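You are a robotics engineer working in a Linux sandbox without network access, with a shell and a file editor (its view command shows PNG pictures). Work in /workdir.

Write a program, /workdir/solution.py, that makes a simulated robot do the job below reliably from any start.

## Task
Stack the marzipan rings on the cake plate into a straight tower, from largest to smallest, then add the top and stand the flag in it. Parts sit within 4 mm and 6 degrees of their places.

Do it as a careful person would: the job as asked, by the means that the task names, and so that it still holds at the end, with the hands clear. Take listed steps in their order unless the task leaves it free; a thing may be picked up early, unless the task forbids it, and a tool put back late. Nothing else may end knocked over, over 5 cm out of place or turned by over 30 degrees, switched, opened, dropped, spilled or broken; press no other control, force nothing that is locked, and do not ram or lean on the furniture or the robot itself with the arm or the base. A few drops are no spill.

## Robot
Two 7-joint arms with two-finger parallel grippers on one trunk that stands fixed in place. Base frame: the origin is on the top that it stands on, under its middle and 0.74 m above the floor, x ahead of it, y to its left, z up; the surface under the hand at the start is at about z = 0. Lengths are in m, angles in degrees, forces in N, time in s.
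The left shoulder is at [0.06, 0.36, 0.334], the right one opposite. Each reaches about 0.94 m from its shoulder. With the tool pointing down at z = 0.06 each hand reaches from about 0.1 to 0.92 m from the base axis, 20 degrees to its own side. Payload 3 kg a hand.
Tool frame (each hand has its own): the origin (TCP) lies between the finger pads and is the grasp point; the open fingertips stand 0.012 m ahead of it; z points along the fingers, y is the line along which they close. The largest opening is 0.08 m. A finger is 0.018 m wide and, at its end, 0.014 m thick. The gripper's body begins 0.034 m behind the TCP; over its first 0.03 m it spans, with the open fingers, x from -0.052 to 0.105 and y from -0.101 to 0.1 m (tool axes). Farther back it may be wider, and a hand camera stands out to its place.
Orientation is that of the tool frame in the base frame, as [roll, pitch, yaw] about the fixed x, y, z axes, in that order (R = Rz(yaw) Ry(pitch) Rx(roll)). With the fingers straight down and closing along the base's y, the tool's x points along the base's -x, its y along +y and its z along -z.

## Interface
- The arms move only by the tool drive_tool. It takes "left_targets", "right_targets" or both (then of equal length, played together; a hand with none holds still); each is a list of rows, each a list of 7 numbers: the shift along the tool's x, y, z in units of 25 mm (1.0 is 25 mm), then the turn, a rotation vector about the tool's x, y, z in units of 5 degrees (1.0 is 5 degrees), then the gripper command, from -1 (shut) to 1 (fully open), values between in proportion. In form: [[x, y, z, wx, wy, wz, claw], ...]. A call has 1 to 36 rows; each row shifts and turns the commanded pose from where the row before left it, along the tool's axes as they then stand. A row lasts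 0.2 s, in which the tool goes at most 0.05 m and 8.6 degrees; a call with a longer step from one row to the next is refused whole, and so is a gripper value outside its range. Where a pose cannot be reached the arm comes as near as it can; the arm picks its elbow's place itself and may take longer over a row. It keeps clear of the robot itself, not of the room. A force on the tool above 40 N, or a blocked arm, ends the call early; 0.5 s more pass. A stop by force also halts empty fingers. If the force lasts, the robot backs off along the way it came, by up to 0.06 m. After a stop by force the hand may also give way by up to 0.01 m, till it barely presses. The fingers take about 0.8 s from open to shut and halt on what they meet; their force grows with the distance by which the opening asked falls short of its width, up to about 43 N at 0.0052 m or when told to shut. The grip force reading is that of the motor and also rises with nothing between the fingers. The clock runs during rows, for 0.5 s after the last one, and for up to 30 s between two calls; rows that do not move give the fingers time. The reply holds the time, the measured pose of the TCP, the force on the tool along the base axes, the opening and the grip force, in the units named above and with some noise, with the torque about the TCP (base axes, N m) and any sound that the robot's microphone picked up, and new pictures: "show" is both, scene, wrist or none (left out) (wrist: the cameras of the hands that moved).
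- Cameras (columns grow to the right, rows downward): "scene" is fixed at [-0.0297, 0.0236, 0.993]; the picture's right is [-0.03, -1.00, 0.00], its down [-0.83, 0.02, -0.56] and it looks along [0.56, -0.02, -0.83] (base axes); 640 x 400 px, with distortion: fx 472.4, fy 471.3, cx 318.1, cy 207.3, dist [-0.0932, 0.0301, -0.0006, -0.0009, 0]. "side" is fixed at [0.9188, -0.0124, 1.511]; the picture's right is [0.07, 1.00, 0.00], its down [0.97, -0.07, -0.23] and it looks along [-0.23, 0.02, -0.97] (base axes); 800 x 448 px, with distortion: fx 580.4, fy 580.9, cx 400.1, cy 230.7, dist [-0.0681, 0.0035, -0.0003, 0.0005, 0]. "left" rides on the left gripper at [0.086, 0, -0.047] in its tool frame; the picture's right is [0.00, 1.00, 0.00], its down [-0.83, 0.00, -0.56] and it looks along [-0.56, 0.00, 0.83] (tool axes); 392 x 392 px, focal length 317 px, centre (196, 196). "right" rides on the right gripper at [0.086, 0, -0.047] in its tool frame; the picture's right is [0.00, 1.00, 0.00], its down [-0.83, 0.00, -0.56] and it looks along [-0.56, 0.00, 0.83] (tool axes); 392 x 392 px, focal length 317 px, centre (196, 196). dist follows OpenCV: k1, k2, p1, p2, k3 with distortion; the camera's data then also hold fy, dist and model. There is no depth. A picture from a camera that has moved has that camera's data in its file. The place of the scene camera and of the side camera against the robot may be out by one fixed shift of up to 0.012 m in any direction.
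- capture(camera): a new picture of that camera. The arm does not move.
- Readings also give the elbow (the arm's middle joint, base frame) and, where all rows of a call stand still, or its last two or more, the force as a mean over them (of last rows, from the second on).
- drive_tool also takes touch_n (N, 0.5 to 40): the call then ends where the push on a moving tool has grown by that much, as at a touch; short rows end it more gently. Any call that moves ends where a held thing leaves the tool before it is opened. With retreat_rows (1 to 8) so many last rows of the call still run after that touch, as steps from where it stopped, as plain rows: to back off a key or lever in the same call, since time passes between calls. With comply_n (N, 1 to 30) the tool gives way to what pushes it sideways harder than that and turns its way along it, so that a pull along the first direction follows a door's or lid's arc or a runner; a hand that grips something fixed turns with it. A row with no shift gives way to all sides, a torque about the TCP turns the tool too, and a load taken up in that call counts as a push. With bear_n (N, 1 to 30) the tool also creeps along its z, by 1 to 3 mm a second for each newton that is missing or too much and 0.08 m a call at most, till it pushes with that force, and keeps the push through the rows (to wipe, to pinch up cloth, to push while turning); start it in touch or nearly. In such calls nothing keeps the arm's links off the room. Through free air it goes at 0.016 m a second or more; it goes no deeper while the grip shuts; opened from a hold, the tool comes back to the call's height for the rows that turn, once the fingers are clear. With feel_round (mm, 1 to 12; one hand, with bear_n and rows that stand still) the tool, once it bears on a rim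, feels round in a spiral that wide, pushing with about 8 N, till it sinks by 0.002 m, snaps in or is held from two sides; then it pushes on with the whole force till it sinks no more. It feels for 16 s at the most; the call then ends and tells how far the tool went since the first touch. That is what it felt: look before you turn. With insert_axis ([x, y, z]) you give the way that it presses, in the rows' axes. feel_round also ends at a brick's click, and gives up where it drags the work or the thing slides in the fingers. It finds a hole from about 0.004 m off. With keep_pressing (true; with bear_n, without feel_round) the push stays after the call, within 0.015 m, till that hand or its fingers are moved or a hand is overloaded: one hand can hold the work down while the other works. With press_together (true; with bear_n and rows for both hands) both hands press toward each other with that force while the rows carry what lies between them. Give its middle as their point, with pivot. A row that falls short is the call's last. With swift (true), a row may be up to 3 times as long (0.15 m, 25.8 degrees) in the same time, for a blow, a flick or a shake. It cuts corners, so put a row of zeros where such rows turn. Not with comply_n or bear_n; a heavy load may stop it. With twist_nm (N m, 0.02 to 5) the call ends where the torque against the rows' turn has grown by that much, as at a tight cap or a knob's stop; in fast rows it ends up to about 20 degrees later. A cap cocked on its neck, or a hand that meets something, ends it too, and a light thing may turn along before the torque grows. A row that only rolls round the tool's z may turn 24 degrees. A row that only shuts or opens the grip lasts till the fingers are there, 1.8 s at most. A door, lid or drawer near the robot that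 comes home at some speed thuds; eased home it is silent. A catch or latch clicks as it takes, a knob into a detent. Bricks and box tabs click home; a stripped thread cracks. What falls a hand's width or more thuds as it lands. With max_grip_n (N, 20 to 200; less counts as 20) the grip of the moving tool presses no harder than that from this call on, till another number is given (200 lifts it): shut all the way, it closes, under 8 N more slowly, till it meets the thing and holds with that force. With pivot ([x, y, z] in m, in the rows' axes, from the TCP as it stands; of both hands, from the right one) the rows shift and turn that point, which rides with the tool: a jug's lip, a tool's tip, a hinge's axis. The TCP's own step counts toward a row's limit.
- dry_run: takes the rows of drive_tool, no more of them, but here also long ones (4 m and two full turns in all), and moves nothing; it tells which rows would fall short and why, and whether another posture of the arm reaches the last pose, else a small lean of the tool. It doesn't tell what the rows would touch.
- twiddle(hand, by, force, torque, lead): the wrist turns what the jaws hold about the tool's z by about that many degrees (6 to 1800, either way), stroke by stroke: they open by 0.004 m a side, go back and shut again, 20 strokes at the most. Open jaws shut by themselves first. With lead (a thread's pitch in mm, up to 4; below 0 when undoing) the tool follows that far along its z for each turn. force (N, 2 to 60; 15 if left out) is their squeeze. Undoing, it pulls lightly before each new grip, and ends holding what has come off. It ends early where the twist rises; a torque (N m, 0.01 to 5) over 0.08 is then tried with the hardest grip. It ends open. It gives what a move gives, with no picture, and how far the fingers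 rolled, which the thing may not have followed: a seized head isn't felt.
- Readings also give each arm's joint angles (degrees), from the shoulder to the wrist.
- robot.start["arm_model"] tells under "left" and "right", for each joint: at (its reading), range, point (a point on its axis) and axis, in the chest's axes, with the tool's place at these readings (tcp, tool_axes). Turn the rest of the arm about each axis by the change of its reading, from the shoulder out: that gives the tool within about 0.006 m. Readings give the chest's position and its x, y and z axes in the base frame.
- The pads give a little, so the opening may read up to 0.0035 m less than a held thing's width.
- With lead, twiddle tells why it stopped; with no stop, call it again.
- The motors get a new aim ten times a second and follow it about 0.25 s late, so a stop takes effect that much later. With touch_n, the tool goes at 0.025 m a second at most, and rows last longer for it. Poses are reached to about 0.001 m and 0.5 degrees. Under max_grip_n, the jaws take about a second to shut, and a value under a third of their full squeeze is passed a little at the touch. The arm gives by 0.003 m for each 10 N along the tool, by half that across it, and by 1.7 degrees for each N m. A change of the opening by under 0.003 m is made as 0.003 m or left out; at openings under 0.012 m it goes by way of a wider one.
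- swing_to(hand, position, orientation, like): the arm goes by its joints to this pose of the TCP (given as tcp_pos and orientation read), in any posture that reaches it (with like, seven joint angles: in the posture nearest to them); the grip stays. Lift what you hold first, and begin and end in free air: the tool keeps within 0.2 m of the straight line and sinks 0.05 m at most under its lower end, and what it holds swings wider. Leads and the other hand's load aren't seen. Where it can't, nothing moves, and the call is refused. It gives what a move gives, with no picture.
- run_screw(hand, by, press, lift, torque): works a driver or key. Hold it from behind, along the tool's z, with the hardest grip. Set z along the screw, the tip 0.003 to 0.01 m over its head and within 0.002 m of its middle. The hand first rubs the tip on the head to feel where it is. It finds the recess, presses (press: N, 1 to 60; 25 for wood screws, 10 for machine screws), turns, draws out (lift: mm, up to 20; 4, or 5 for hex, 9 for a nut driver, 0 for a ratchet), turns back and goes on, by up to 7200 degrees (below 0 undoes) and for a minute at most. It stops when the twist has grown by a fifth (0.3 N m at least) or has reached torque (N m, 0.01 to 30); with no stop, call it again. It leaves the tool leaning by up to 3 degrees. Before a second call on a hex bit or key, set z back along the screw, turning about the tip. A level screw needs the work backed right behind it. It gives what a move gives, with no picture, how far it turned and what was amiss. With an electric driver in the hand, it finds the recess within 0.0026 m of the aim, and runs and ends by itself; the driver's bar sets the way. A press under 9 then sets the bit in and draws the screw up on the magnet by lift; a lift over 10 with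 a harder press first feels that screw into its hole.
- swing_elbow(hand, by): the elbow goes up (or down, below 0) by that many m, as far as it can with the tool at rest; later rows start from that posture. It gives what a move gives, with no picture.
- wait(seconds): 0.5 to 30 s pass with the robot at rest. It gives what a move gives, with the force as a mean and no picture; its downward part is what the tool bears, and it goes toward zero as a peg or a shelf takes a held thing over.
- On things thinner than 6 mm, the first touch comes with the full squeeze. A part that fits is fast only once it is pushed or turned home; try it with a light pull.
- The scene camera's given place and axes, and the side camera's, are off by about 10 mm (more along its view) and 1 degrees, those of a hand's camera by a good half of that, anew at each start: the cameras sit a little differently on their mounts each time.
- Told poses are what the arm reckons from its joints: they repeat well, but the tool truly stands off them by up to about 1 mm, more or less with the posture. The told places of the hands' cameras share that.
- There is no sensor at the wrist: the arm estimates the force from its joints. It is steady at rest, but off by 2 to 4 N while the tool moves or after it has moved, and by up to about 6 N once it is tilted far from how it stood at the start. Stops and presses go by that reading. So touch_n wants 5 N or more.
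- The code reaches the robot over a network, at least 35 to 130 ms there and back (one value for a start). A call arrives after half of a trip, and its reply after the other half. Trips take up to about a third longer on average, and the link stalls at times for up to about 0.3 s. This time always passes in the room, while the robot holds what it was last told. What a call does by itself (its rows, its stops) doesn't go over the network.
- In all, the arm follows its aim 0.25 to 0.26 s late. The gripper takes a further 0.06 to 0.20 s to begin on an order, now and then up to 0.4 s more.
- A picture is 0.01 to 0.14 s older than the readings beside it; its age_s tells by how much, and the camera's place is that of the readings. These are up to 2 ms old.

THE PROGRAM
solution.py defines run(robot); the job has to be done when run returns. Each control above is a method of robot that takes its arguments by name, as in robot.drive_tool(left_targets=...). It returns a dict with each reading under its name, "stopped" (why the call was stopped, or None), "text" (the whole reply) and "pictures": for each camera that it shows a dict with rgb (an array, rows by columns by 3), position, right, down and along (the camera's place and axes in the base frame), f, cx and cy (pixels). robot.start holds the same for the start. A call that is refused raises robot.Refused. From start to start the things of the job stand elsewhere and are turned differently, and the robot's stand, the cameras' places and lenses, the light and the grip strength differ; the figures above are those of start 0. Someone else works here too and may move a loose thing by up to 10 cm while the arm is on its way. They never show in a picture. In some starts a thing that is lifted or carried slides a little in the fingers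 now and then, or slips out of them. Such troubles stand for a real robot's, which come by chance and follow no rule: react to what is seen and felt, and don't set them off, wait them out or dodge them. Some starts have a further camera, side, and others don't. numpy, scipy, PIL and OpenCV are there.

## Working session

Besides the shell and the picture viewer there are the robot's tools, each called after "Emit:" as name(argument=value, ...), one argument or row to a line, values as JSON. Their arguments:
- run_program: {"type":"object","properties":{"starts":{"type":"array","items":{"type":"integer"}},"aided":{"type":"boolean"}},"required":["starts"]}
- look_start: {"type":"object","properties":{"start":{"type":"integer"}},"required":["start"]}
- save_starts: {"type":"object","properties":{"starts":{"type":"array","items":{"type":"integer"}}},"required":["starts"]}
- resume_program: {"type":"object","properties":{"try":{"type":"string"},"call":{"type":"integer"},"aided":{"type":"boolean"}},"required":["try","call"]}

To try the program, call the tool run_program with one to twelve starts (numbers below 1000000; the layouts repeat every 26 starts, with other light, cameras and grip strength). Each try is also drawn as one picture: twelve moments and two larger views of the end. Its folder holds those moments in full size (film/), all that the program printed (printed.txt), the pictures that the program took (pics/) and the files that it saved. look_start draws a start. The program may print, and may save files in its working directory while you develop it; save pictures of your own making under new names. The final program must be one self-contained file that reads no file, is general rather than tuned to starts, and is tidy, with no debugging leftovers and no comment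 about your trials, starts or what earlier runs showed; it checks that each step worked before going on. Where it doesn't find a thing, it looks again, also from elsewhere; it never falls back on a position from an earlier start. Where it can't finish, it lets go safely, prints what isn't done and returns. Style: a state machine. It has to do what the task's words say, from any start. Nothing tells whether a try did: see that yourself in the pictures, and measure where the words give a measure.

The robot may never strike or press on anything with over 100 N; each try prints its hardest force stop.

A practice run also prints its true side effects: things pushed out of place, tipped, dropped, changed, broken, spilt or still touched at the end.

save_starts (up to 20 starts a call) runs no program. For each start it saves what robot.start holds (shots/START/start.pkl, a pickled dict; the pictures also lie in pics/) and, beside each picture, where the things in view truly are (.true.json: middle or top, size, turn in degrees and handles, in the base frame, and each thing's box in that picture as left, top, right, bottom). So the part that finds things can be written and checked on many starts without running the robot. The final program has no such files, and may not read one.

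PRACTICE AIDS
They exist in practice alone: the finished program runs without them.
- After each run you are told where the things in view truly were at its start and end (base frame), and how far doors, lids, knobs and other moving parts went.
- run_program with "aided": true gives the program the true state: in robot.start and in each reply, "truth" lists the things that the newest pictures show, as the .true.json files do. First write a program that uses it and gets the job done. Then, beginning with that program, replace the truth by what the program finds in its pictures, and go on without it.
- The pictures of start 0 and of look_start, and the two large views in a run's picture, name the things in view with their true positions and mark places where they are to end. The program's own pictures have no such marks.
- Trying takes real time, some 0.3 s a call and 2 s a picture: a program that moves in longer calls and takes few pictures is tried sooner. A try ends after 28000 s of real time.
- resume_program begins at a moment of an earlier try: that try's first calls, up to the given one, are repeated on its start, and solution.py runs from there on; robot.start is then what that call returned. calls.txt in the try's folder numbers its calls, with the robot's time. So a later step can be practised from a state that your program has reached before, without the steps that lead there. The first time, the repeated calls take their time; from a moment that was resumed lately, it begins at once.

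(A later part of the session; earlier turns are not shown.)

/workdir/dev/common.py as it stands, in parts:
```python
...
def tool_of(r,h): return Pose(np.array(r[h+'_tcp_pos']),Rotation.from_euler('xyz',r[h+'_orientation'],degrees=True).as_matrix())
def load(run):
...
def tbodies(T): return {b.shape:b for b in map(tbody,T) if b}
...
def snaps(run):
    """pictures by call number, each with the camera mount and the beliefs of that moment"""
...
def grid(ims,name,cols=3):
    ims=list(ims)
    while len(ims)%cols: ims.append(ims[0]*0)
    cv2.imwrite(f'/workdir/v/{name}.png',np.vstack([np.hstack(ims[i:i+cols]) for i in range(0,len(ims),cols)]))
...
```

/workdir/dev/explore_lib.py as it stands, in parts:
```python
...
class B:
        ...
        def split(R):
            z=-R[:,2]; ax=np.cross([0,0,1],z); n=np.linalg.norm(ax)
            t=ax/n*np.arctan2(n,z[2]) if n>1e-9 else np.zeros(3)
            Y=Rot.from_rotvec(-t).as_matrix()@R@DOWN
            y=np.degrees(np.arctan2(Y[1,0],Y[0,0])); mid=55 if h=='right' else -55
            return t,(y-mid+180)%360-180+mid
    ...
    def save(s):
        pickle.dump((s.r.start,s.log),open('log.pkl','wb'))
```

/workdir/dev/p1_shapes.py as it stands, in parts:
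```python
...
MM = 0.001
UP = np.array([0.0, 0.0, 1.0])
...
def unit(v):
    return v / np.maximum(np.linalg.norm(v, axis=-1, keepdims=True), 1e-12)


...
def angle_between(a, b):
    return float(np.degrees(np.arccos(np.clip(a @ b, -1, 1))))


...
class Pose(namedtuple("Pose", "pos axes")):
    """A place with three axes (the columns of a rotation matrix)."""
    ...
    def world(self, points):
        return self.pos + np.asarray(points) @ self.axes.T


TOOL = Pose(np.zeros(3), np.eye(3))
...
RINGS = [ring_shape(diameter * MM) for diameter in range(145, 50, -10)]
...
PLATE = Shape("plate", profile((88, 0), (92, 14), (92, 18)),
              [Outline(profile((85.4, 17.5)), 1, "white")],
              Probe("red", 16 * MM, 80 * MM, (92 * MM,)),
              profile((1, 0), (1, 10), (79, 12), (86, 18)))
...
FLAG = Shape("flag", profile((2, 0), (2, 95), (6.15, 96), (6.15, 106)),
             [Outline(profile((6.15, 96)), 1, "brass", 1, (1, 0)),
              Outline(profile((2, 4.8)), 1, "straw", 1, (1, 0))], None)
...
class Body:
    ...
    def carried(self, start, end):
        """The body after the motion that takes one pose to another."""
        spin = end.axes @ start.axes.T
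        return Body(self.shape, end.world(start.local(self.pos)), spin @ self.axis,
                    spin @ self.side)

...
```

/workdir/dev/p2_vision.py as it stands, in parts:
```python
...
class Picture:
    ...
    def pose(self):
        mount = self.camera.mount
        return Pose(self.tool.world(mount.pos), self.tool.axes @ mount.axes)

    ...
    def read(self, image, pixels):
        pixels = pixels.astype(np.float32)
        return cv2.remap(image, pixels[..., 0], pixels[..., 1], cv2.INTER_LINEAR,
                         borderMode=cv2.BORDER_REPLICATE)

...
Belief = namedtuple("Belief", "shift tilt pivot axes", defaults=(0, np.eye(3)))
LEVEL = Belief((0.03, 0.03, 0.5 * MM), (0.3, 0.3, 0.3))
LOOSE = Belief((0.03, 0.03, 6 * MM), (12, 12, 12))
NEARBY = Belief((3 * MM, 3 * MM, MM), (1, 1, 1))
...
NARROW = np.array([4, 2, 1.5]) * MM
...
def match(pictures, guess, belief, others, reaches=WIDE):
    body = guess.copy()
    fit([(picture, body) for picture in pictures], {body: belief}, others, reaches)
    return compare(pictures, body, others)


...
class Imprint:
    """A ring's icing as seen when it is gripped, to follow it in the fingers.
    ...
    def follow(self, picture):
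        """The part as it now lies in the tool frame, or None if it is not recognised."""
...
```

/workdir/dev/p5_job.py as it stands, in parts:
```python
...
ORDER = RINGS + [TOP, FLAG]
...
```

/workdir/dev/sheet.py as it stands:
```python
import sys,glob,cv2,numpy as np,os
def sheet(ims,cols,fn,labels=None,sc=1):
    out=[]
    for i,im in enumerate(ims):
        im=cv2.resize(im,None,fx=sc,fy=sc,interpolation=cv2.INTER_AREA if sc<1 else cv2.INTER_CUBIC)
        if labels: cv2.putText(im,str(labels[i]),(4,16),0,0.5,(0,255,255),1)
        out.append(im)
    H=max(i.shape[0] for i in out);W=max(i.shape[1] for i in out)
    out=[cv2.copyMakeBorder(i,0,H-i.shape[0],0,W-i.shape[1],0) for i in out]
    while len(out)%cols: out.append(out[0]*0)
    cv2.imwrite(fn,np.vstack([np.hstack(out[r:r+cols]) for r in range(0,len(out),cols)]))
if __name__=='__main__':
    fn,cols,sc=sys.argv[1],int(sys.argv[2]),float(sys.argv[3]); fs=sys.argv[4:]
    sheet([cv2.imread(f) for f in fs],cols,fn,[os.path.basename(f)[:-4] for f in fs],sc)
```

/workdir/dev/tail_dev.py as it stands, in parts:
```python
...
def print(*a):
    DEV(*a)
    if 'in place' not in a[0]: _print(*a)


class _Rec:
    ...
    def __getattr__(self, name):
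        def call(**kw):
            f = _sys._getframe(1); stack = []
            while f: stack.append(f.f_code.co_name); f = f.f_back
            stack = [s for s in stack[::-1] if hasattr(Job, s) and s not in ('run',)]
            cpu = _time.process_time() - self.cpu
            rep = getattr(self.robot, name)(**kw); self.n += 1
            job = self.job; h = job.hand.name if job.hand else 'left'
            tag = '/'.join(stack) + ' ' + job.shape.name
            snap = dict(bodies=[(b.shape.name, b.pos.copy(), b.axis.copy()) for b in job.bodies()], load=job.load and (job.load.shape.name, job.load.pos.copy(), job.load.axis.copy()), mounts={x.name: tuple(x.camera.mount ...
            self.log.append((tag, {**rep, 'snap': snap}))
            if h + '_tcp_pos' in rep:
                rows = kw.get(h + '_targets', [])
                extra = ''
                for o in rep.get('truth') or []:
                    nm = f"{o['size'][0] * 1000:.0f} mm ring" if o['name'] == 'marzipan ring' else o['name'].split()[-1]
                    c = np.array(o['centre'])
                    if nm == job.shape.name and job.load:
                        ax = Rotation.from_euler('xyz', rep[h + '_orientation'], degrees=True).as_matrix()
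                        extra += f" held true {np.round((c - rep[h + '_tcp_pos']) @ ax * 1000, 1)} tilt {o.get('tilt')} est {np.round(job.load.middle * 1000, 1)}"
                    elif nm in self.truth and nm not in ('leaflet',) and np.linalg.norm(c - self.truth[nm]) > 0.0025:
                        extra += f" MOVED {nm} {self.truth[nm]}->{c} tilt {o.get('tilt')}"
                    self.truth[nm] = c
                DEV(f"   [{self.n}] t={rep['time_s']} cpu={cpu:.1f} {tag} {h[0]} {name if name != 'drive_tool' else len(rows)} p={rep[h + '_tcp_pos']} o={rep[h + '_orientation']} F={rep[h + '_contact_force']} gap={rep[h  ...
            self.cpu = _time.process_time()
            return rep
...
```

```bash
cd /workdir; cat > /tmp/pl.py <<'EOF'
exec(open('/workdir/dev/common.py').read())
for run in sys.argv[1:]:
    S=snaps(run); st,log=pickle.load(open(f'/workdir/runs/{run}/log.pkl','rb')); T=tbodies(st['truth'])
    print(run)
    for n in sorted(S)[:34]:
        p=S[n]
        T.update(tbodies(p.truth or []))
        if PLATE not in p.after: continue
        last=log[-1][1]['snap']['mounts']; p.camera.mount=Pose(*last[p.hand])
        others=[b for s,b in p.before.items() if s is not PLATE]+([p.load.carried(TOOL,p.tool)] if p.load else [])
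        m=match([p],p.after[PLATE],Belief((3 * MM, 3 * MM, 0.1 * MM), LEVEL.tilt),others)
        if m.seen>.1: print(f'  {n:3d} {p.hand[0]} {p.tag[:40]:40s} bel {(p.after[PLATE].pos-T[PLATE].pos)[:2]*1000} fit {(m.body.pos-T[PLATE].pos)[:2]*1000} share {m.share:.2f} seen {m.seen:.2f} ang {angle_between(unit(p.pose.pos-m.body.pos),UP):.0f} d {np.linalg.norm(p.pose.pos-m.body.pos):.2f}')
EOF
python3 /tmp/pl.py 020_start12 020_start45 020_start29 | grep -v "inspect/look/travel 145.*145" | head -90
```

```text
020_start12
    2 l find_plate/lookouts/look/travel 145 mm r bel [-2.33 -3.83] fit [-0.66 -0.17] share 1.00 seen 0.98 ang 26 d 0.58
    3 l calibrate/look/travel 145 mm ring        bel [-2.33 -3.83] fit [-0.5  -0.14] share 1.00 seen 0.75 ang 35 d 0.34
    4 l calibrate/look/travel 145 mm ring        bel [-2.33 -3.83] fit [-0.55 -0.14] share 0.99 seen 1.00 ang 40 d 0.23
    5 l calibrate/look/travel 145 mm ring        bel [-2.33 -3.83] fit [-0.65 -0.24] share 1.00 seen 1.00 ang 36 d 0.46
    6 l calibrate/look/travel 145 mm ring        bel [-0.52 -0.28] fit [-0.51 -0.59] share 1.00 seen 1.00 ang 43 d 0.36
    8 r find_plate/lookouts/look/travel 145 mm r bel [-0.52 -0.28] fit [-0.4   0.26] share 1.00 seen 1.00 ang 28 d 0.59
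    9 r calibrate/look/travel 145 mm ring        bel [-0.52 -0.28] fit [-0.29  0.18] share 1.00 seen 0.77 ang 35 d 0.34
   10 r calibrate/look/travel 145 mm ring        bel [-0.52 -0.28] fit [-0.41  0.05] share 1.00 seen 1.00 ang 42 d 0.23
   11 r calibrate/look/travel 145 mm ring        bel [-0.52 -0.28] fit [-0.21  0.31] share 1.00 seen 1.00 ang 37 d 0.47
   12 r calibrate/look/travel 145 mm ring        bel [-0.28  0.21] fit [-0.11  0.27] share 1.00 seen 1.00 ang 45 d 0.36
   19 r carry/travel 145 mm ring                 bel [-0.24  0.64] fit [-0.24  0.64] share 1.00 seen 0.41 ang 43 d 0.16
   20 r set_down/put 145 mm ring                 bel [-0.24  0.64] fit [-0.02  0.82] share 1.00 seen 0.21 ang 55 d 0.14
   24 r verify/look/travel 145 mm ring           bel [-0.48  0.9 ] fit [-0.48  0.89] share 1.00 seen 1.00 ang 32 d 0.23
   25 r verify/look/travel 145 mm ring           bel [0.11 0.75] fit [0.11 0.75] share 1.00 seen 1.00 ang 33 d 0.23
   27 l inspect/look/travel 145 mm ring          bel [ 0.01 -0.  ] fit [ 0.01 -0.  ] share 1.00 seen 1.00 ang 31 d 0.27
   29 l inspect/look/travel 145 mm ring          bel [-0.15 -0.03] fit [-0.15 -0.03] share 1.00 seen 1.00 ang 31 d 0.26
   31 l inspect/look/travel 145 mm ring          bel [0.02 0.06] fit [0.02 0.06] share 1.00 seen 1.00 ang 31 d 0.26
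   33 l inspect/look/travel 145 mm ring          bel [0.05 0.03] fit [0.05 0.03] share 1.00 seen 1.00 ang 31 d 0.26
   35 l inspect/look/travel 145 mm ring          bel [-0.16  0.05] fit [-0.16  0.05] share 1.00 seen 1.00 ang 31 d 0.26
   37 l inspect/look/travel 145 mm ring          bel [0.05 0.18] fit [0.04 0.18] share 1.00 seen 1.00 ang 31 d 0.26
020_start45
    2 l find_plate/lookouts/look/travel 145 mm r bel [-2.34 10.25] fit [-0.53  0.72] share 1.00 seen 1.00 ang 21 d 0.55
    3 l calibrate/look/travel 145 mm ring        bel [-2.34 10.25] fit [-0.4   0.92] share 0.87 seen 0.73 ang 36 d 0.33
    4 l calibrate/look/travel 145 mm ring        bel [-2.34 10.25] fit [-1.04  2.33] share 0.83 seen 1.00 ang 43 d 0.22
    5 l calibrate/look/travel 145 mm ring        bel [-2.34 10.25] fit [-0.42  0.61] share 0.96 seen 1.00 ang 38 d 0.46
    6 l calibrate/look/travel 145 mm ring        bel [-0.4   0.54] fit [-0.43  0.65] share 1.00 seen 1.00 ang 45 d 0.36
    8 r find_plate/lookouts/look/travel 145 mm r bel [-0.4   0.54] fit [1.36 0.26] share 1.00 seen 0.80 ang 24 d 0.58
    9 r calibrate/look/travel 145 mm ring        bel [-0.4   0.54] fit [0.92 0.8 ] share 1.00 seen 0.75 ang 35 d 0.35
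   10 r calibrate/look/travel 145 mm ring        bel [-0.4   0.54] fit [1.01 0.11] share 1.00 seen 1.00 ang 41 d 0.23
   11 r calibrate/look/travel 145 mm ring        bel [-0.4   0.54] fit [1.19 0.07] share 1.00 seen 1.00 ang 36 d 0.47
   12 r calibrate/look/travel 145 mm ring        bel [1.27 0.44] fit [1.6  0.33] share 1.00 seen 1.00 ang 43 d 0.37
   19 r carry/travel 145 mm ring                 bel [2.16 0.37] fit [2.23 0.51] share 0.98 seen 0.38 ang 46 d 0.17
   20 r set_down/put 145 mm ring                 bel [2.16 0.37] fit [2.09 0.21] share 1.00 seen 0.20 ang 58 d 0.14
   24 r verify/look/travel 145 mm ring           bel [1.67 0.42] fit [1.66 0.41] share 1.00 seen 1.00 ang 31 d 0.23
   25 r verify/look/travel 145 mm ring           bel [1.35 1.08] fit [1.36 1.08] share 1.00 seen 1.00 ang 31 d 0.24
   27 l inspect/look/travel 145 mm ring          bel [-0.14  0.49] fit [-0.16  0.49] share 0.91 seen 1.00 ang 32 d 0.26
   29 l inspect/look/travel 145 mm ring          bel [-0.21  0.46] fit [-0.22  0.47] share 0.94 seen 1.00 ang 32 d 0.25
   31 l inspect/look/travel 145 mm ring          bel [-0.31  0.25] fit [-0.32  0.25] share 0.92 seen 1.00 ang 32 d 0.25
   33 l inspect/look/travel 145 mm ring          bel [-0.24  0.55] fit [-0.25  0.56] share 0.93 seen 1.00 ang 32 d 0.25
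   35 l inspect/look/travel 145 mm ring          bel [-0.24  0.37] fit [-0.25  0.38] share 0.94 seen 1.00 ang 32 d 0.25
   37 l inspect/look/travel 145 mm ring          bel [-0.16  0.33] fit [-0.17  0.33] share 0.94 seen 1.00 ang 32 d 0.25
020_start29
    2 l find_plate/lookouts/look/travel 145 mm r bel [-0.04  2.58] fit [-0.28  0.87] share 1.00 seen 1.00 ang 16 d 0.55
    3 l calibrate/look/travel 145 mm ring        bel [-0.04  2.58] fit [-0.26  0.66] share 0.96 seen 0.76 ang 35 d 0.34
    4 l calibrate/look/travel 145 mm ring        bel [-0.04  2.58] fit [-0.26  0.94] share 1.00 seen 1.00 ang 42 d 0.23
    5 l calibrate/look/travel 145 mm ring        bel [-0.04  2.58] fit [-0.33  1.04] share 1.00 seen 1.00 ang 37 d 0.47
    6 l calibrate/look/travel 145 mm ring        bel [-0.26  0.83] fit [-0.23  0.7 ] share 1.00 seen 1.00 ang 44 d 0.37
    8 r find_plate/lookouts/look/travel 145 mm r bel [-0.26  0.83] fit [0.39 0.33] share 1.00 seen 0.58 ang 29 d 0.59
    9 r calibrate/look/travel 145 mm ring        bel [-0.26  0.83] fit [0.15 0.46] share 1.00 seen 0.89 ang 39 d 0.36
   10 r calibrate/look/travel 145 mm ring        bel [-0.26  0.83] fit [0.05 0.15] share 1.00 seen 1.00 ang 41 d 0.22
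   11 r calibrate/look/travel 145 mm ring        bel [-0.26  0.83] fit [0.26 0.09] share 1.00 seen 1.00 ang 37 d 0.46
   12 r calibrate/look/travel 145 mm ring        bel [0.26 0.27] fit [0.67 0.29] share 1.00 seen 1.00 ang 44 d 0.36
   19 r carry/travel 145 mm ring                 bel [0.88 0.08] fit [0.9  0.07] share 1.00 seen 0.39 ang 39 d 0.16
   20 r set_down/put 145 mm ring                 bel [0.88 0.08] fit [0.94 0.51] share 1.00 seen 0.21 ang 50 d 0.14
   24 r verify/look/travel 145 mm ring           bel [0.38 0.05] fit [0.37 0.04] share 1.00 seen 1.00 ang 31 d 0.22
   25 r verify/look/travel 145 mm ring           bel [0.59 0.34] fit [0.6  0.34] share 1.00 seen 1.00 ang 32 d 0.22
   27 l inspect/look/travel 135 mm ring          bel [0.59 0.34] fit [3.71 5.52] share 0.74 seen 0.52 ang 56 d 0.38
   33 l carry/travel 135 mm ring                 bel [-0.22  0.49] fit [-0.23  0.5 ] share 1.00 seen 0.44 ang 35 d 0.19
   34 l set_down/put 135 mm ring                 bel [-0.22  0.49] fit [0.14 0.33] share 1.00 seen 0.26 ang 45 d 0.15
   38 l verify/look/travel 135 mm ring           bel [-0.06  0.76] fit [-0.06  0.76] share 1.00 seen 0.73 ang 29 d 0.25
   46 r carry/travel 125 mm ring                 bel [0.94 0.46] fit [0.95 0.47] share 1.00 seen 0.29 ang 31 d 0.19
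   47 r set_down/put 125 mm ring                 bel [0.94 0.46] fit [0.94 0.37] share 1.00 seen 0.26 ang 40 d 0.15
   51 r verify/look/travel 125 mm ring           bel [ 0.52 -0.06] fit [ 0.52 -0.06] share 1.00 seen 0.65 ang 28 d 0.25
   53 l inspect/look/travel 115 mm ring          bel [ 0.52 -0.06] fit [0.79 0.18] share 0.93 seen 0.19 ang 67 d 0.53
   59 l carry/travel 115 mm ring                 bel [-0.09  0.97] fit [-0.1   0.98] share 1.00 seen 0.35 ang 29 d 0.21
   60 l set_down/put 115 mm ring                 bel [-0.09  0.97] fit [0.09 0.66] share 1.00 seen 0.36 ang 36 d 0.18
```

```bash
cd /workdir; cat > /tmp/reg.py <<'EOF'
exec(open('/workdir/dev/common.py').read())
A=[]
for run in sys.argv[1:]:
    S=snaps(run); ns=sorted(S); st,log=pickle.load(open(f'/workdir/runs/{run}/log.pkl','rb'))
    for i,n in enumerate(ns):
        p=S[n]
        if not (p.tag.startswith('grasp') and not p.load and p.gap>0.03 and S[ns[i-1]].tag.startswith('inspect')): continue
        nm=p.tag.split(' ',1)[1]; sh=[s for s in ORDER if s.name==nm][0]
        if sh is FLAG: continue
        part=p.before[sh]; others=[b for s,b in p.before.items() if s not in (sh,PLATE)]
        a=match([p],part,NEARBY,others,NARROW).body
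        three=[S[ns[i-2]],S[ns[i-1]],p]
        b=match(three,part,LEVEL if part.tilt<1 else LOOSE,others,NARROW).body
        c=match(three[1:],part,Belief((MM,MM,.5*MM),(.5,.5,.5)),others,NARROW).body
        # outcome
        k=n
        while k<len(log) and not log[k][0].startswith('set_down/put/let_go'): k+=1
        if k>=len(log) or not log[k][0].endswith(nm): continue
        pr=log[k-1][1]; tool=tool_of(pr,p.hand); snap=pr['snap']; est=tool.world(snap['load'][1]); pl=[x for m,x,_ in snap['bodies'] if m=='plate'][0]
        j=k
        while j<len(log)-1 and log[j][0].startswith(('set_down','verify')): j+=1
        B={m:x for m,x,_ in log[j][1]['snap']['bodies']}
        if nm not in B: continue
        tt=lambda v,t:((v*[1,1,0])@t.axes)[:2]*1000
        A.append((ORDER.index(sh),part.tilt,*tt(B[nm]-B['plate'],tool),*tt(est-pl,tool),*tt(pl-B['plate'],tool),*tt(a.pos-part.pos,p.tool),*tt(b.pos-part.pos,p.tool),*tt(c.pos-part.pos,p.tool),*tt(p.tool.pos-p.tool.pos,p.tool)))
A=np.array(A); np.save('/tmp/reg.npy',A); print(len(A))
rms=lambda v:np.sqrt((v**2).mean(0))
out,est,pl,a,b,c=[A[:,2+2*i:4+2*i] for i in range(6)]
print('out',out.mean(0),rms(out),'est',rms(est),'plate jump',pl.mean(0),rms(pl))
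r=out-est-pl; print('residual (in-hand error)',r.mean(0),rms(r))
for nm,v in zip('abc',(a,b,c)): print(nm,'size',v.mean(0),rms(v),'after',rms(r-v),'slope',(r*v).sum(0)/(v*v).sum(0))
for i in range(11): m=A[:,0]==i; print(ORDER[i].name,m.sum(),'out',out[m].mean(0),rms(out[m]),'r',r[m].mean(0),rms(r[m]),'a',a[m].mean(0),rms((r-a)[m]),'b',rms((r-b)[m]),'pl',pl[m].mean(0),rms(pl[m]))
m=A[:,1]>2; print('tilted',m.sum(),rms(r[m]),rms((r-a)[m]),rms((r-b)[m]),'level',rms(r[~m]),rms((r-a)[~m]),rms((r-b)[~m]))
EOF
python3 /tmp/reg.py $(ls runs | grep -E "^020|^019" | grep -v start46)
```

```text
173
out [-0.18 -0.03] [0.9  0.65] est [0.39 0.38] plate jump [-0.1   0.01] [0.31 0.32]
residual (in-hand error) [ 0.07 -0.05] [0.78 0.38]
a size [-0.3   0.04] [0.5  0.33] after [0.99 0.45] slope [-0.24  0.21]
b size [0.07 0.01] [0.16 0.08] after [0.83 0.38] slope [-1.03  0.46]
c size [-0.01  0.03] [0.21 0.22] after [0.83 0.4 ] slope [-0.5   0.33]
145 mm ring 20 out [ 0.01 -0.12] [1.04 0.76] r [ 0.13 -0.03] [0.94 0.36] a [-0.57  0.34] [1.22 0.65] b [1.04 0.36] pl [-0.07 -0.02] [0.29 0.46]
135 mm ring 17 out [-0.23 -0.05] [0.78 0.68] r [ 0.26 -0.13] [0.55 0.43] a [-0.31 -0.14] [0.91 0.33] b [0.54 0.4 ] pl [-0.14 -0.02] [0.45 0.2 ]
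125 mm ring 17 out [-0.08  0.04] [0.8  0.72] r [ 0.37 -0.07] [0.75 0.31] a [-0.47  0.08] [1.11 0.29] b [0.72 0.29] pl [-0.17 -0.01] [0.35 0.31]
115 mm ring 19 out [-0.72 -0.06] [1.52 0.69] r [-0.57 -0.11] [1.3  0.38] a [-0.35 -0.1 ] [1.53 0.38] b [1.51 0.39] pl [0.01 0.07] [0.37 0.36]
105 mm ring 15 out [ 0.01 -0.2 ] [0.71 0.57] r [0.04 0.1 ] [0.67 0.37] a [-0.42  0.09] [0.96 0.4 ] b [0.67 0.37] pl [-0.1  -0.01] [0.18 0.32]
95 mm ring 14 out [-0.17 -0.08] [0.67 0.54] r [ 0.21 -0.04] [0.55 0.33] a [-0.4  -0.15] [0.9  0.33] b [0.54 0.3 ] pl [-0.17 -0.04] [0.27 0.17]
85 mm ring 14 out [-0.22 -0.12] [0.72 0.71] r [-0.12 -0.1 ] [0.63 0.48] a [-0.33  0.05] [0.63 0.48] b [0.67 0.47] pl [-0.15  0.06] [0.24 0.29]
75 mm ring 14 out [-0.32 -0.19] [0.69 0.73] r [-0.11 -0.17] [0.58 0.55] a [-0.13  0.05] [0.7  0.68] b [0.59 0.58] pl [-0.03  0.  ] [0.14 0.2 ]
65 mm ring 14 out [-0.25  0.13] [0.59 0.51] r [-0.01  0.  ] [0.45 0.34] a [-0.21  0.19] [0.5  0.47] b [0.46 0.35] pl [-0.03 -0.03] [0.19 0.37]
55 mm ring 14 out [-0.09  0.23] [0.71 0.63] r [0.12 0.09] [0.57 0.23] a [-0.07 -0.02] [0.83 0.31] b [0.53 0.27] pl [-0.09  0.06] [0.32 0.34]
top 15 out [0.18 0.13] [0.9  0.46] r [ 0.55 -0.1 ] [0.9  0.27] a [0.12 0.06] [0.82 0.43] b [0.87 0.29] pl [-0.2  0.1] [0.41 0.3 ]
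tilted 29 [1.23 0.38] [1.41 0.4 ] [1.38 0.38] level [0.65 0.38] [0.88 0.46] [0.66 0.38]
```

```bash
cd /workdir; cat > /tmp/reg2.py <<'EOF'
exec(open('/workdir/dev/common.py').read())
A=[]
for run in sys.argv[1:]:
    S=snaps(run); ns=sorted(S); st,log=pickle.load(open(f'/workdir/runs/{run}/log.pkl','rb'))
    for i,n in enumerate(ns):
        p=S[n]
        if not (p.tag.startswith('grasp') and not p.load and p.gap>0.03 and S[ns[i-1]].tag.startswith('inspect')): continue
        nm=p.tag.split(' ',1)[1]; sh=[s for s in ORDER if s.name==nm][0]
        if sh not in RINGS or i+1>=len(ns): continue
        part=p.before[sh]; q=S[ns[i+1]]
        if not q.load: continue
        k=n
        while k<len(log) and not log[k][0].startswith('set_down/put/let_go'): k+=1
        if k>=len(log) or not log[k][0].endswith(nm): continue
        pr=log[k-1][1]; tool=tool_of(pr,p.hand); snap=pr['snap']; est=tool.world(snap['load'][1]); pl=[x for m,x,_ in snap['bodies'] if m=='plate'][0]
        j=k
        while j<len(log)-1 and log[j][0].startswith(('set_down','verify')): j+=1
        B={m:x for m,x,_ in log[j][1]['snap']['bodies']}
        if nm not in B: continue
        tt=lambda v,t:((v*[1,1,0])@t.axes)[:2]*1000
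        ld=part.carried(p.tool,TOOL); im=Imprint(p,ld); new=im.follow(q)
        if new is None: print('lost',run,nm); continue
        r=tt(B[nm]-est,tool)
        A.append((ORDER.index(sh),part.tilt,*r,*((ld.pos-q.load.pos)*1000),*((new.pos-q.load.pos)*1000),im.likeness,q.gap*1000,log[n][1][p.hand+'_grasp_force']))
A=np.array(A); print(len(A))
rms=lambda v:np.sqrt((v**2).mean(0))
r,u,v=A[:,2:4],A[:,4:6],A[:,7:9]
print('r',rms(r),'actual pose',rms(u),rms(r-u),'followed',rms(v),rms(r-v),(r*v).sum(0)/(v*v).sum(0),'like',A[:,10].min())
for i in range(10): m=A[:,0]==i; print(ORDER[i].name,m.sum(),'r',r[m].mean(0),rms(r[m]),'v',v[m].mean(0),rms(v[m]),'after',(r-v)[m].mean(0),rms((r-v)[m]))
m=A[:,1]>2; print('tilted',m.sum(),rms(r[m]),rms((r-v)[m]),'level',rms(r[~m]),rms((r-v)[~m]))
print(A[np.argsort(-abs(r[:,0]))[:14]])
EOF
python3 /tmp/reg2.py $(ls runs | grep -E "^020|^019" | grep -v start46)
```

```text
157
r [0.77 0.39] actual pose [0.45 0.44] [0.69 0.57] followed [2.7  0.63] [2.69 0.62] [0.04 0.21] like 0.8278430700302124
145 mm ring 19 r [ 0.17 -0.04] [0.95 0.37] v [-1.42  0.16] [1.68 0.56] after [ 1.59 -0.2 ] [2.03 0.73]
135 mm ring 17 r [ 0.26 -0.13] [0.55 0.43] v [-0.95 -0.65] [1.29 0.93] after [1.2  0.52] [1.66 0.83]
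125 mm ring 17 r [ 0.37 -0.07] [0.75 0.31] v [-1.68 -0.19] [1.83 0.59] after [2.05 0.13] [2.16 0.54]
115 mm ring 19 r [-0.57 -0.11] [1.3  0.38] v [-2.58 -0.28] [3.03 0.63] after [2.01 0.17] [2.31 0.71]
105 mm ring 15 r [0.04 0.1 ] [0.67 0.37] v [-1.96  0.18] [2.24 0.56] after [ 2.   -0.09] [2.12 0.67]
95 mm ring 14 r [ 0.21 -0.04] [0.55 0.33] v [-2.11  0.22] [2.23 0.54] after [ 2.32 -0.26] [2.41 0.6 ]
85 mm ring 14 r [-0.12 -0.1 ] [0.63 0.48] v [-3.08 -0.14] [3.16 0.57] after [2.96 0.04] [3.08 0.38]
75 mm ring 14 r [-0.11 -0.17] [0.58 0.55] v [-3.42  0.13] [3.55 0.77] after [ 3.3  -0.29] [3.41 0.54]
65 mm ring 14 r [-0.01  0.  ] [0.45 0.34] v [-3.52 -0.21] [3.57 0.56] after [3.51 0.22] [3.6  0.47]
55 mm ring 14 r [0.12 0.09] [0.57 0.23] v [-3.67  0.02] [3.71 0.44] after [3.8  0.07] [3.83 0.43]
tilted 27 [1.26 0.39] [2.66 0.68] level [0.62 0.39] [2.7 0.6]
[[ 3.    8.91 -2.65 -0.42 -0.12  0.4   0.31 -7.18  0.09  0.42  0.93 16.9  11.8 ]
 [ 3.    8.6  -2.55  0.33  0.23  0.31  0.94 -2.97 -0.69  1.59  0.99 16.8   7.6 ]
 [ 3.    8.84 -2.5   0.45 -0.04  0.69  0.35 -3.06 -0.83  0.92  0.99 16.8   6.8 ]
 [ 0.    8.69 -2.38 -0.67 -0.06  0.29  0.62 -2.71  0.15  1.02  0.96 16.6  11.7 ]
 [ 4.    0.06  2.16 -0.06  0.93  0.89 -0.55  0.85  1.22 -1.17  0.96 17.   13.7 ]
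 [ 3.    9.15 -2.09  0.26 -0.36  0.79  0.11 -4.77  0.66  1.74  0.94 16.5  13.4 ]
 [ 3.    7.89 -1.79 -0.01 -0.25  1.03  0.03 -3.05 -0.03  1.93  0.96 17.4   6.6 ]
 [ 2.    8.51  1.63 -0.22  0.55  0.5  -0.52 -1.83  0.5   1.4   0.95 16.5  15.7 ]
 [ 0.    0.12  1.62 -0.11  0.85 -0.16  0.21 -2.48 -0.17  1.13  0.91 17.2  12.  ]
 [ 6.    0.12  1.62 -0.32  1.15  0.1   0.78 -1.95  0.46  1.88  0.94 17.3  14.5 ]
 [ 0.    0.21  1.6   0.21  1.41 -0.36  0.38 -1.04 -0.36  1.36  0.92 16.4   8.1 ]
 [ 3.   11.39 -1.51 -0.75 -0.41  0.18  0.08 -4.06 -0.27  0.7   0.96 17.   12.4 ]
 [ 2.    0.19  1.4  -0.28 -0.39  0.13  0.47 -1.01  0.46  0.25  0.94 17.2   9.8 ]
 [ 1.    0.12  1.22 -0.09  0.75  0.39  1.27 -2.42  0.39  1.27  0.96 16.9  12.6 ]]
```

```bash
cd /workdir; cat > /tmp/d.py <<'EOF'
exec(open('/workdir/dev/common.py').read())
ims=[]
for run,nm in (('020_start0','65 mm ring'),('020_start0','115 mm ring'),('020_start45','145 mm ring')):
    st,log=pickle.load(open(f'/workdir/runs/{run}/log.pkl','rb'))
    L=[(t,r) for t,r in log if t.endswith(nm) and t.startswith(('grasp','carry')) and r['pictures']][:3]
    for t,r in L:
        h,s=[(h,s) for h,s in r['pictures'].items() if h in('left','right')][0]
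        print(t,list(r)[:4],s.get('age_s'),s['position'])
        im=cv2.resize(np.array(s['rgb'])[...,::-1],(588,588),interpolation=cv2.INTER_CUBIC)
        for k in range(0,588,42): im[k,::3]=im[::3,k]=(0,255,0)
        ims.append(im)
grid(ims,'d',3)
EOF
python3 /tmp/d.py
```

```text
grasp 65 mm ring ['stopped', 'text', 'time_s', 'left_tcp_pos'] 0.032 [ 0.62 -0.24  0.07]
grasp 65 mm ring ['stopped', 'text', 'taken', 'truth'] 0.031 [ 0.62 -0.24  0.07]
carry/travel 65 mm ring ['stopped', 'text', 'time_s', 'left_tcp_pos'] 0.034 [ 0.42 -0.08  0.28]
grasp 115 mm ring ['stopped', 'text', 'time_s', 'left_tcp_pos'] 0.025 [0.41 0.46 0.06]
grasp 115 mm ring ['stopped', 'text', 'taken', 'truth'] 0.032 [0.41 0.46 0.06]
carry/travel 115 mm ring ['stopped', 'text', 'time_s', 'left_tcp_pos'] 0.044 [0.54 0.07 0.17]
grasp 145 mm ring ['stopped', 'text', 'time_s', 'left_tcp_pos'] 0.024 [ 0.42 -0.41  0.07]
grasp 145 mm ring ['stopped', 'text', 'taken', 'truth'] 0.03 [ 0.42 -0.41  0.07]
carry/travel 145 mm ring ['stopped', 'text', 'time_s', 'left_tcp_pos'] 0.021 [ 0.51 -0.09  0.12]
```

View /workdir/v/d.png

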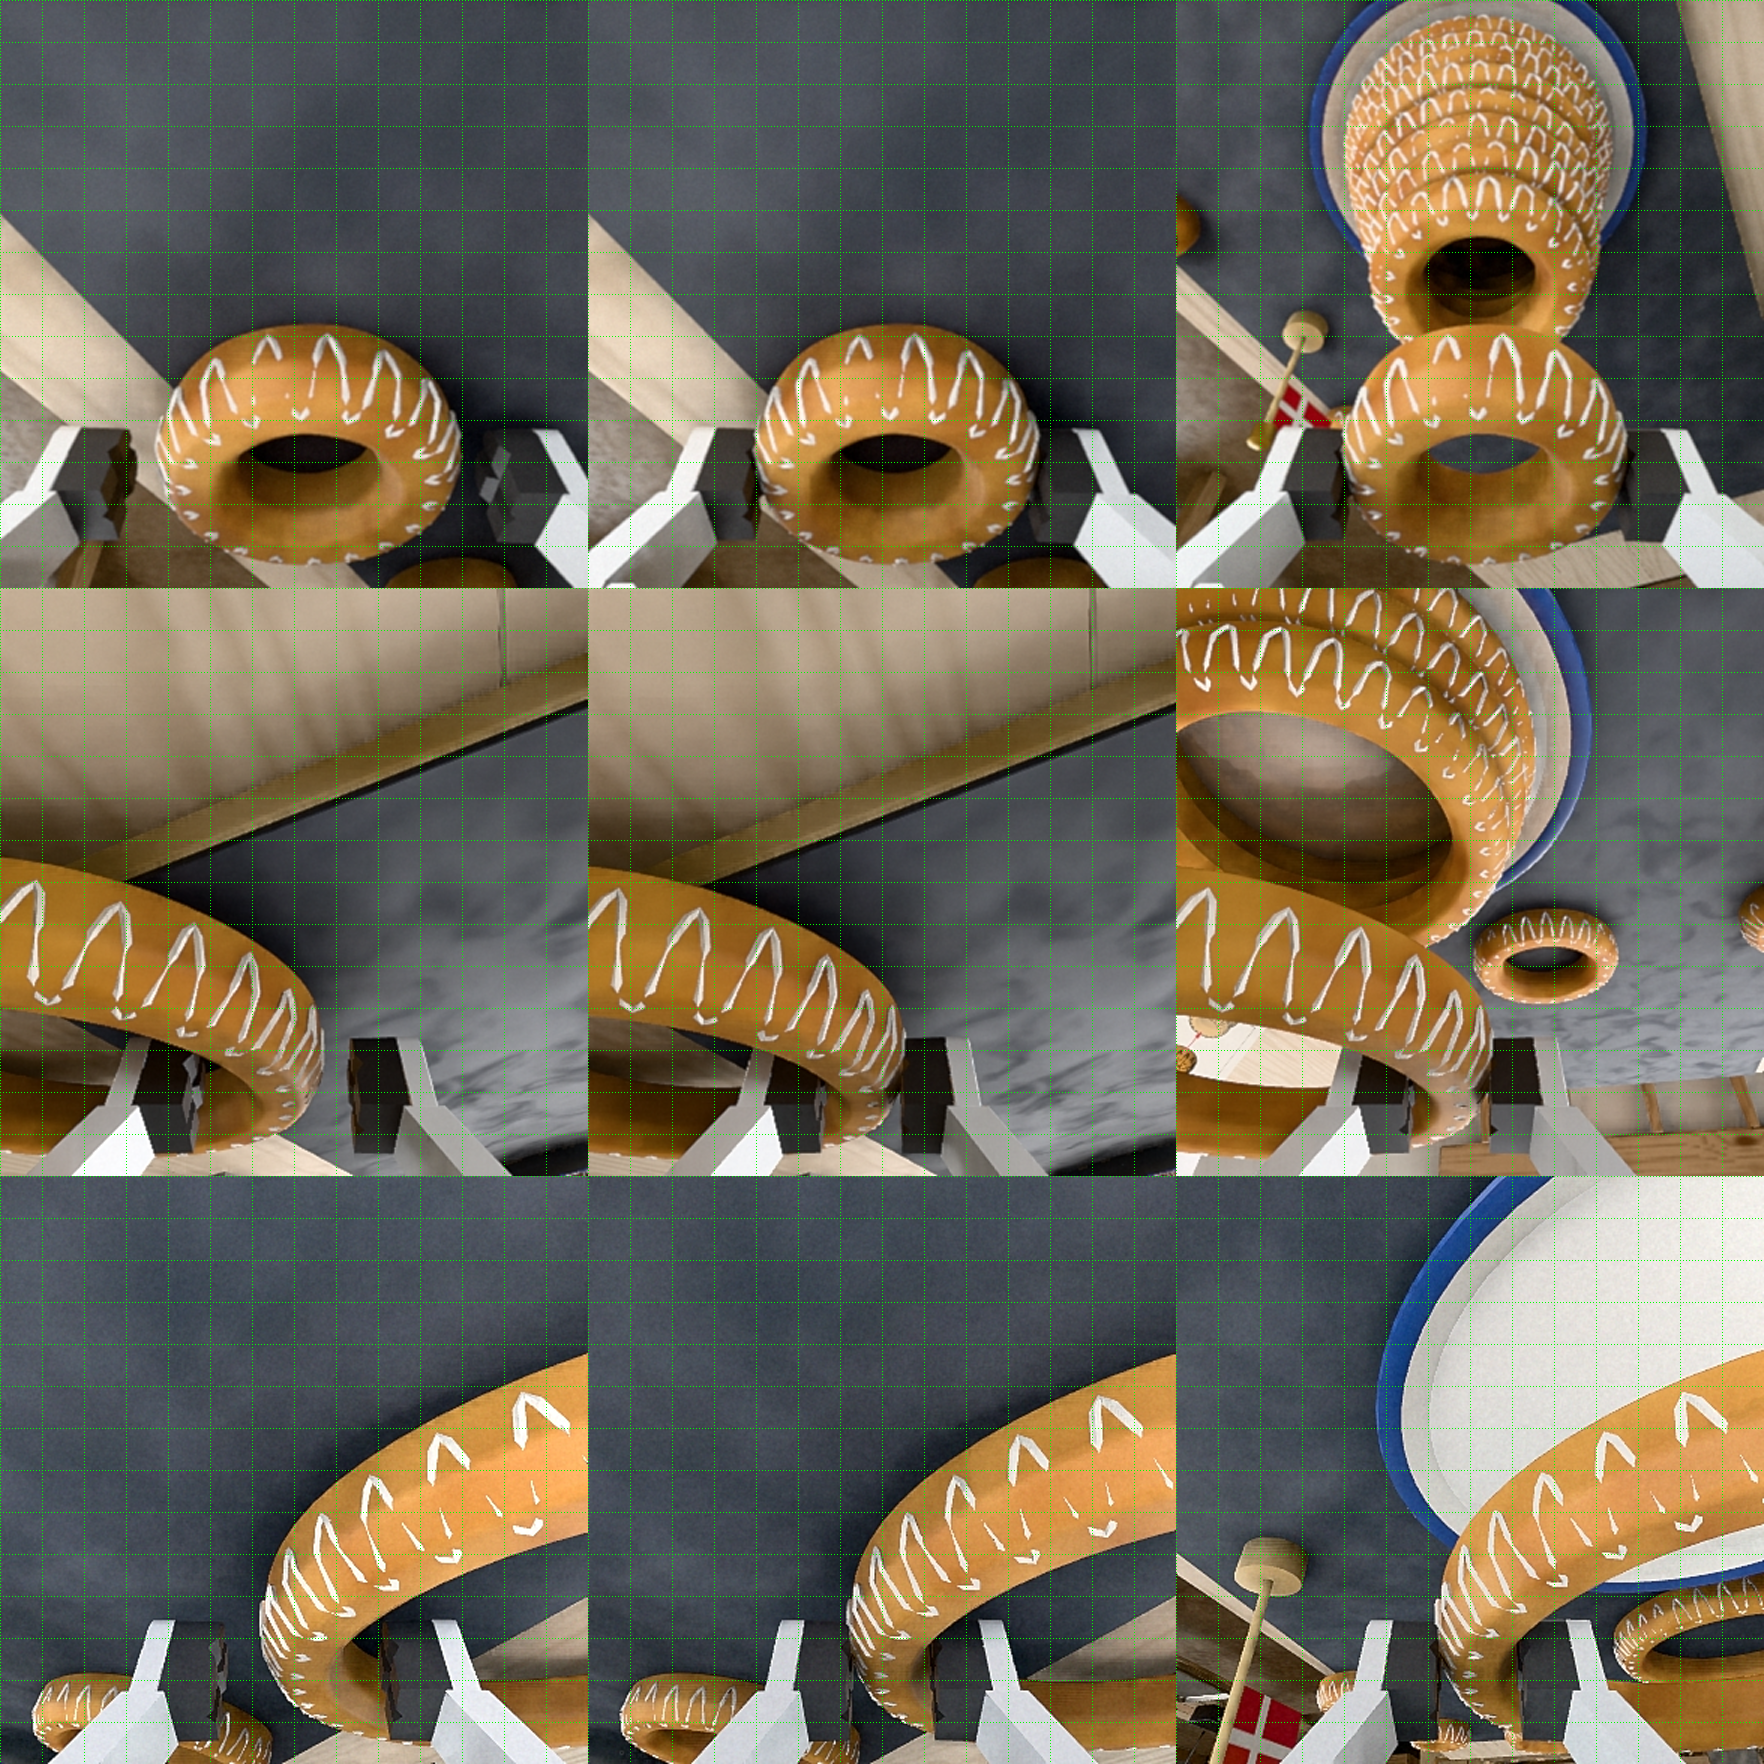

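```bash
cd /workdir; cat > /tmp/reg3.py <<'EOF'
exec(open('/workdir/dev/common.py').read())
A=[]
for run in sys.argv[1:]:
    st,log=pickle.load(open(f'/workdir/runs/{run}/log.pkl','rb'))
    for k,(tag,r) in enumerate(log):
        if not(tag.startswith('set_down/put/let_go') and not log[k-1][0].startswith('set_down/put/let_go')): continue
        nm=tag.split(' ',1)[1]; sh=[s for s in ORDER if s.name==nm][0]
        if sh is FLAG: continue
        pr=log[k-1][1]; h=[h for h in('left','right') if pr[h+'_grasp_force']>1][0]
        tool=tool_of(pr,h); snap=pr['snap']; est=tool.world(snap['load'][1])
        j=k
        while j<len(log)-1 and log[j][0].startswith(('set_down','verify')): j+=1
        B={m:x for m,x,_ in log[j][1]['snap']['bodies']}
        if nm not in B: continue
        g=k
        while not log[g][0].startswith('grasp'): g-=1
        l0=log[g][1]['snap']['load']
        while log[g][1]['snap']['load']: g-=1
        tl=[angle_between(b,UP) for m,a,b in log[g][1]['snap']['bodies'] if m==nm][0]
        tt=lambda v,t:((v*[1,1,0])@t.axes)[:2]*1000
        A.append((ORDER.index(sh),tl,*tt(B[nm]-est,tool),*l0[1]*1000,np.degrees(np.arcsin(l0[2][0])),pr[h+'_grasp_force']))
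A=np.array(A); print(len(A)); rms=lambda v:np.sqrt((v**2).mean(0))
for name,m0 in (('wall',A[:,0]<8),('across',A[:,0]>=8)):
  for p in sorted(set(np.round(A[m0,7]))):
    for t in (0,1):
        m=m0&(np.round(A[:,7])==p)&((A[:,1]>2)==t)
        if m.any(): print(name,'pitch',p,'tilted',t,m.sum(),'r',A[m,2:4].mean(0),'sd',A[m,2:4].std(0),'load',A[m,4].mean().round(1),A[m,6].mean().round(1))
EOF
python3 /tmp/reg3.py $(ls runs | grep -E "^020|^019" | grep -v start46)
```

```text
172
wall pitch -21.0 tilted 1 4 r [-2.37  0.09] sd [0.34 0.34] load 6.2 16.3
wall pitch -15.0 tilted 1 2 r [-2.24 -0.2 ] sd [0.15 0.47] load 4.6 17.3
wall pitch -8.0 tilted 0 2 r [-0.54  0.31] sd [0.59 0.48] load 2.4 17.0
wall pitch -8.0 tilted 1 2 r [ 0.3  -0.53] sd [0.52 0.12] load 2.2 16.0
wall pitch -0.0 tilted 0 104 r [ 0.13 -0.06] sd [0.62 0.4 ] load 0.0 15.3
wall pitch -0.0 tilted 1 15 r [ 0.3  -0.12] sd [0.66 0.35] load 0.0 15.3
across pitch -21.0 tilted 0 3 r [0.02 0.09] sd [0.65 0.16] load 6.2 16.3
across pitch -15.0 tilted 0 1 r [ 0.32 -0.04] sd [0. 0.] load 4.4 16.3
across pitch -15.0 tilted 1 1 r [ 1.01 -0.23] sd [0. 0.] load 4.4 16.3
across pitch -8.0 tilted 0 2 r [-0.41 -0.13] sd [0.24 0.17] load 2.2 16.0
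across pitch -8.0 tilted 1 2 r [0.16 0.04] sd [0.24 0.27] load 2.2 16.0
across pitch -0.0 tilted 0 27 r [0.17 0.03] sd [0.63 0.27] load -0.0 15.0
across pitch -0.0 tilted 1 2 r [-0.09  0.34] sd [0.21 0.14] load 0.0 15.1
across pitch 8.0 tilted 0 1 r [ 0.97 -0.7 ] sd [0. 0.] load -2.2 16.0
across pitch 15.0 tilted 0 2 r [ 1.07 -0.17] sd [0.55 0.11] load -4.4 16.3
across pitch 15.0 tilted 1 1 r [ 0.86 -0.11] sd [0. 0.] load -4.4 16.3
across pitch 21.0 tilted 0 1 r [ 0.64 -0.45] sd [0. 0.] load -6.2 16.3
```

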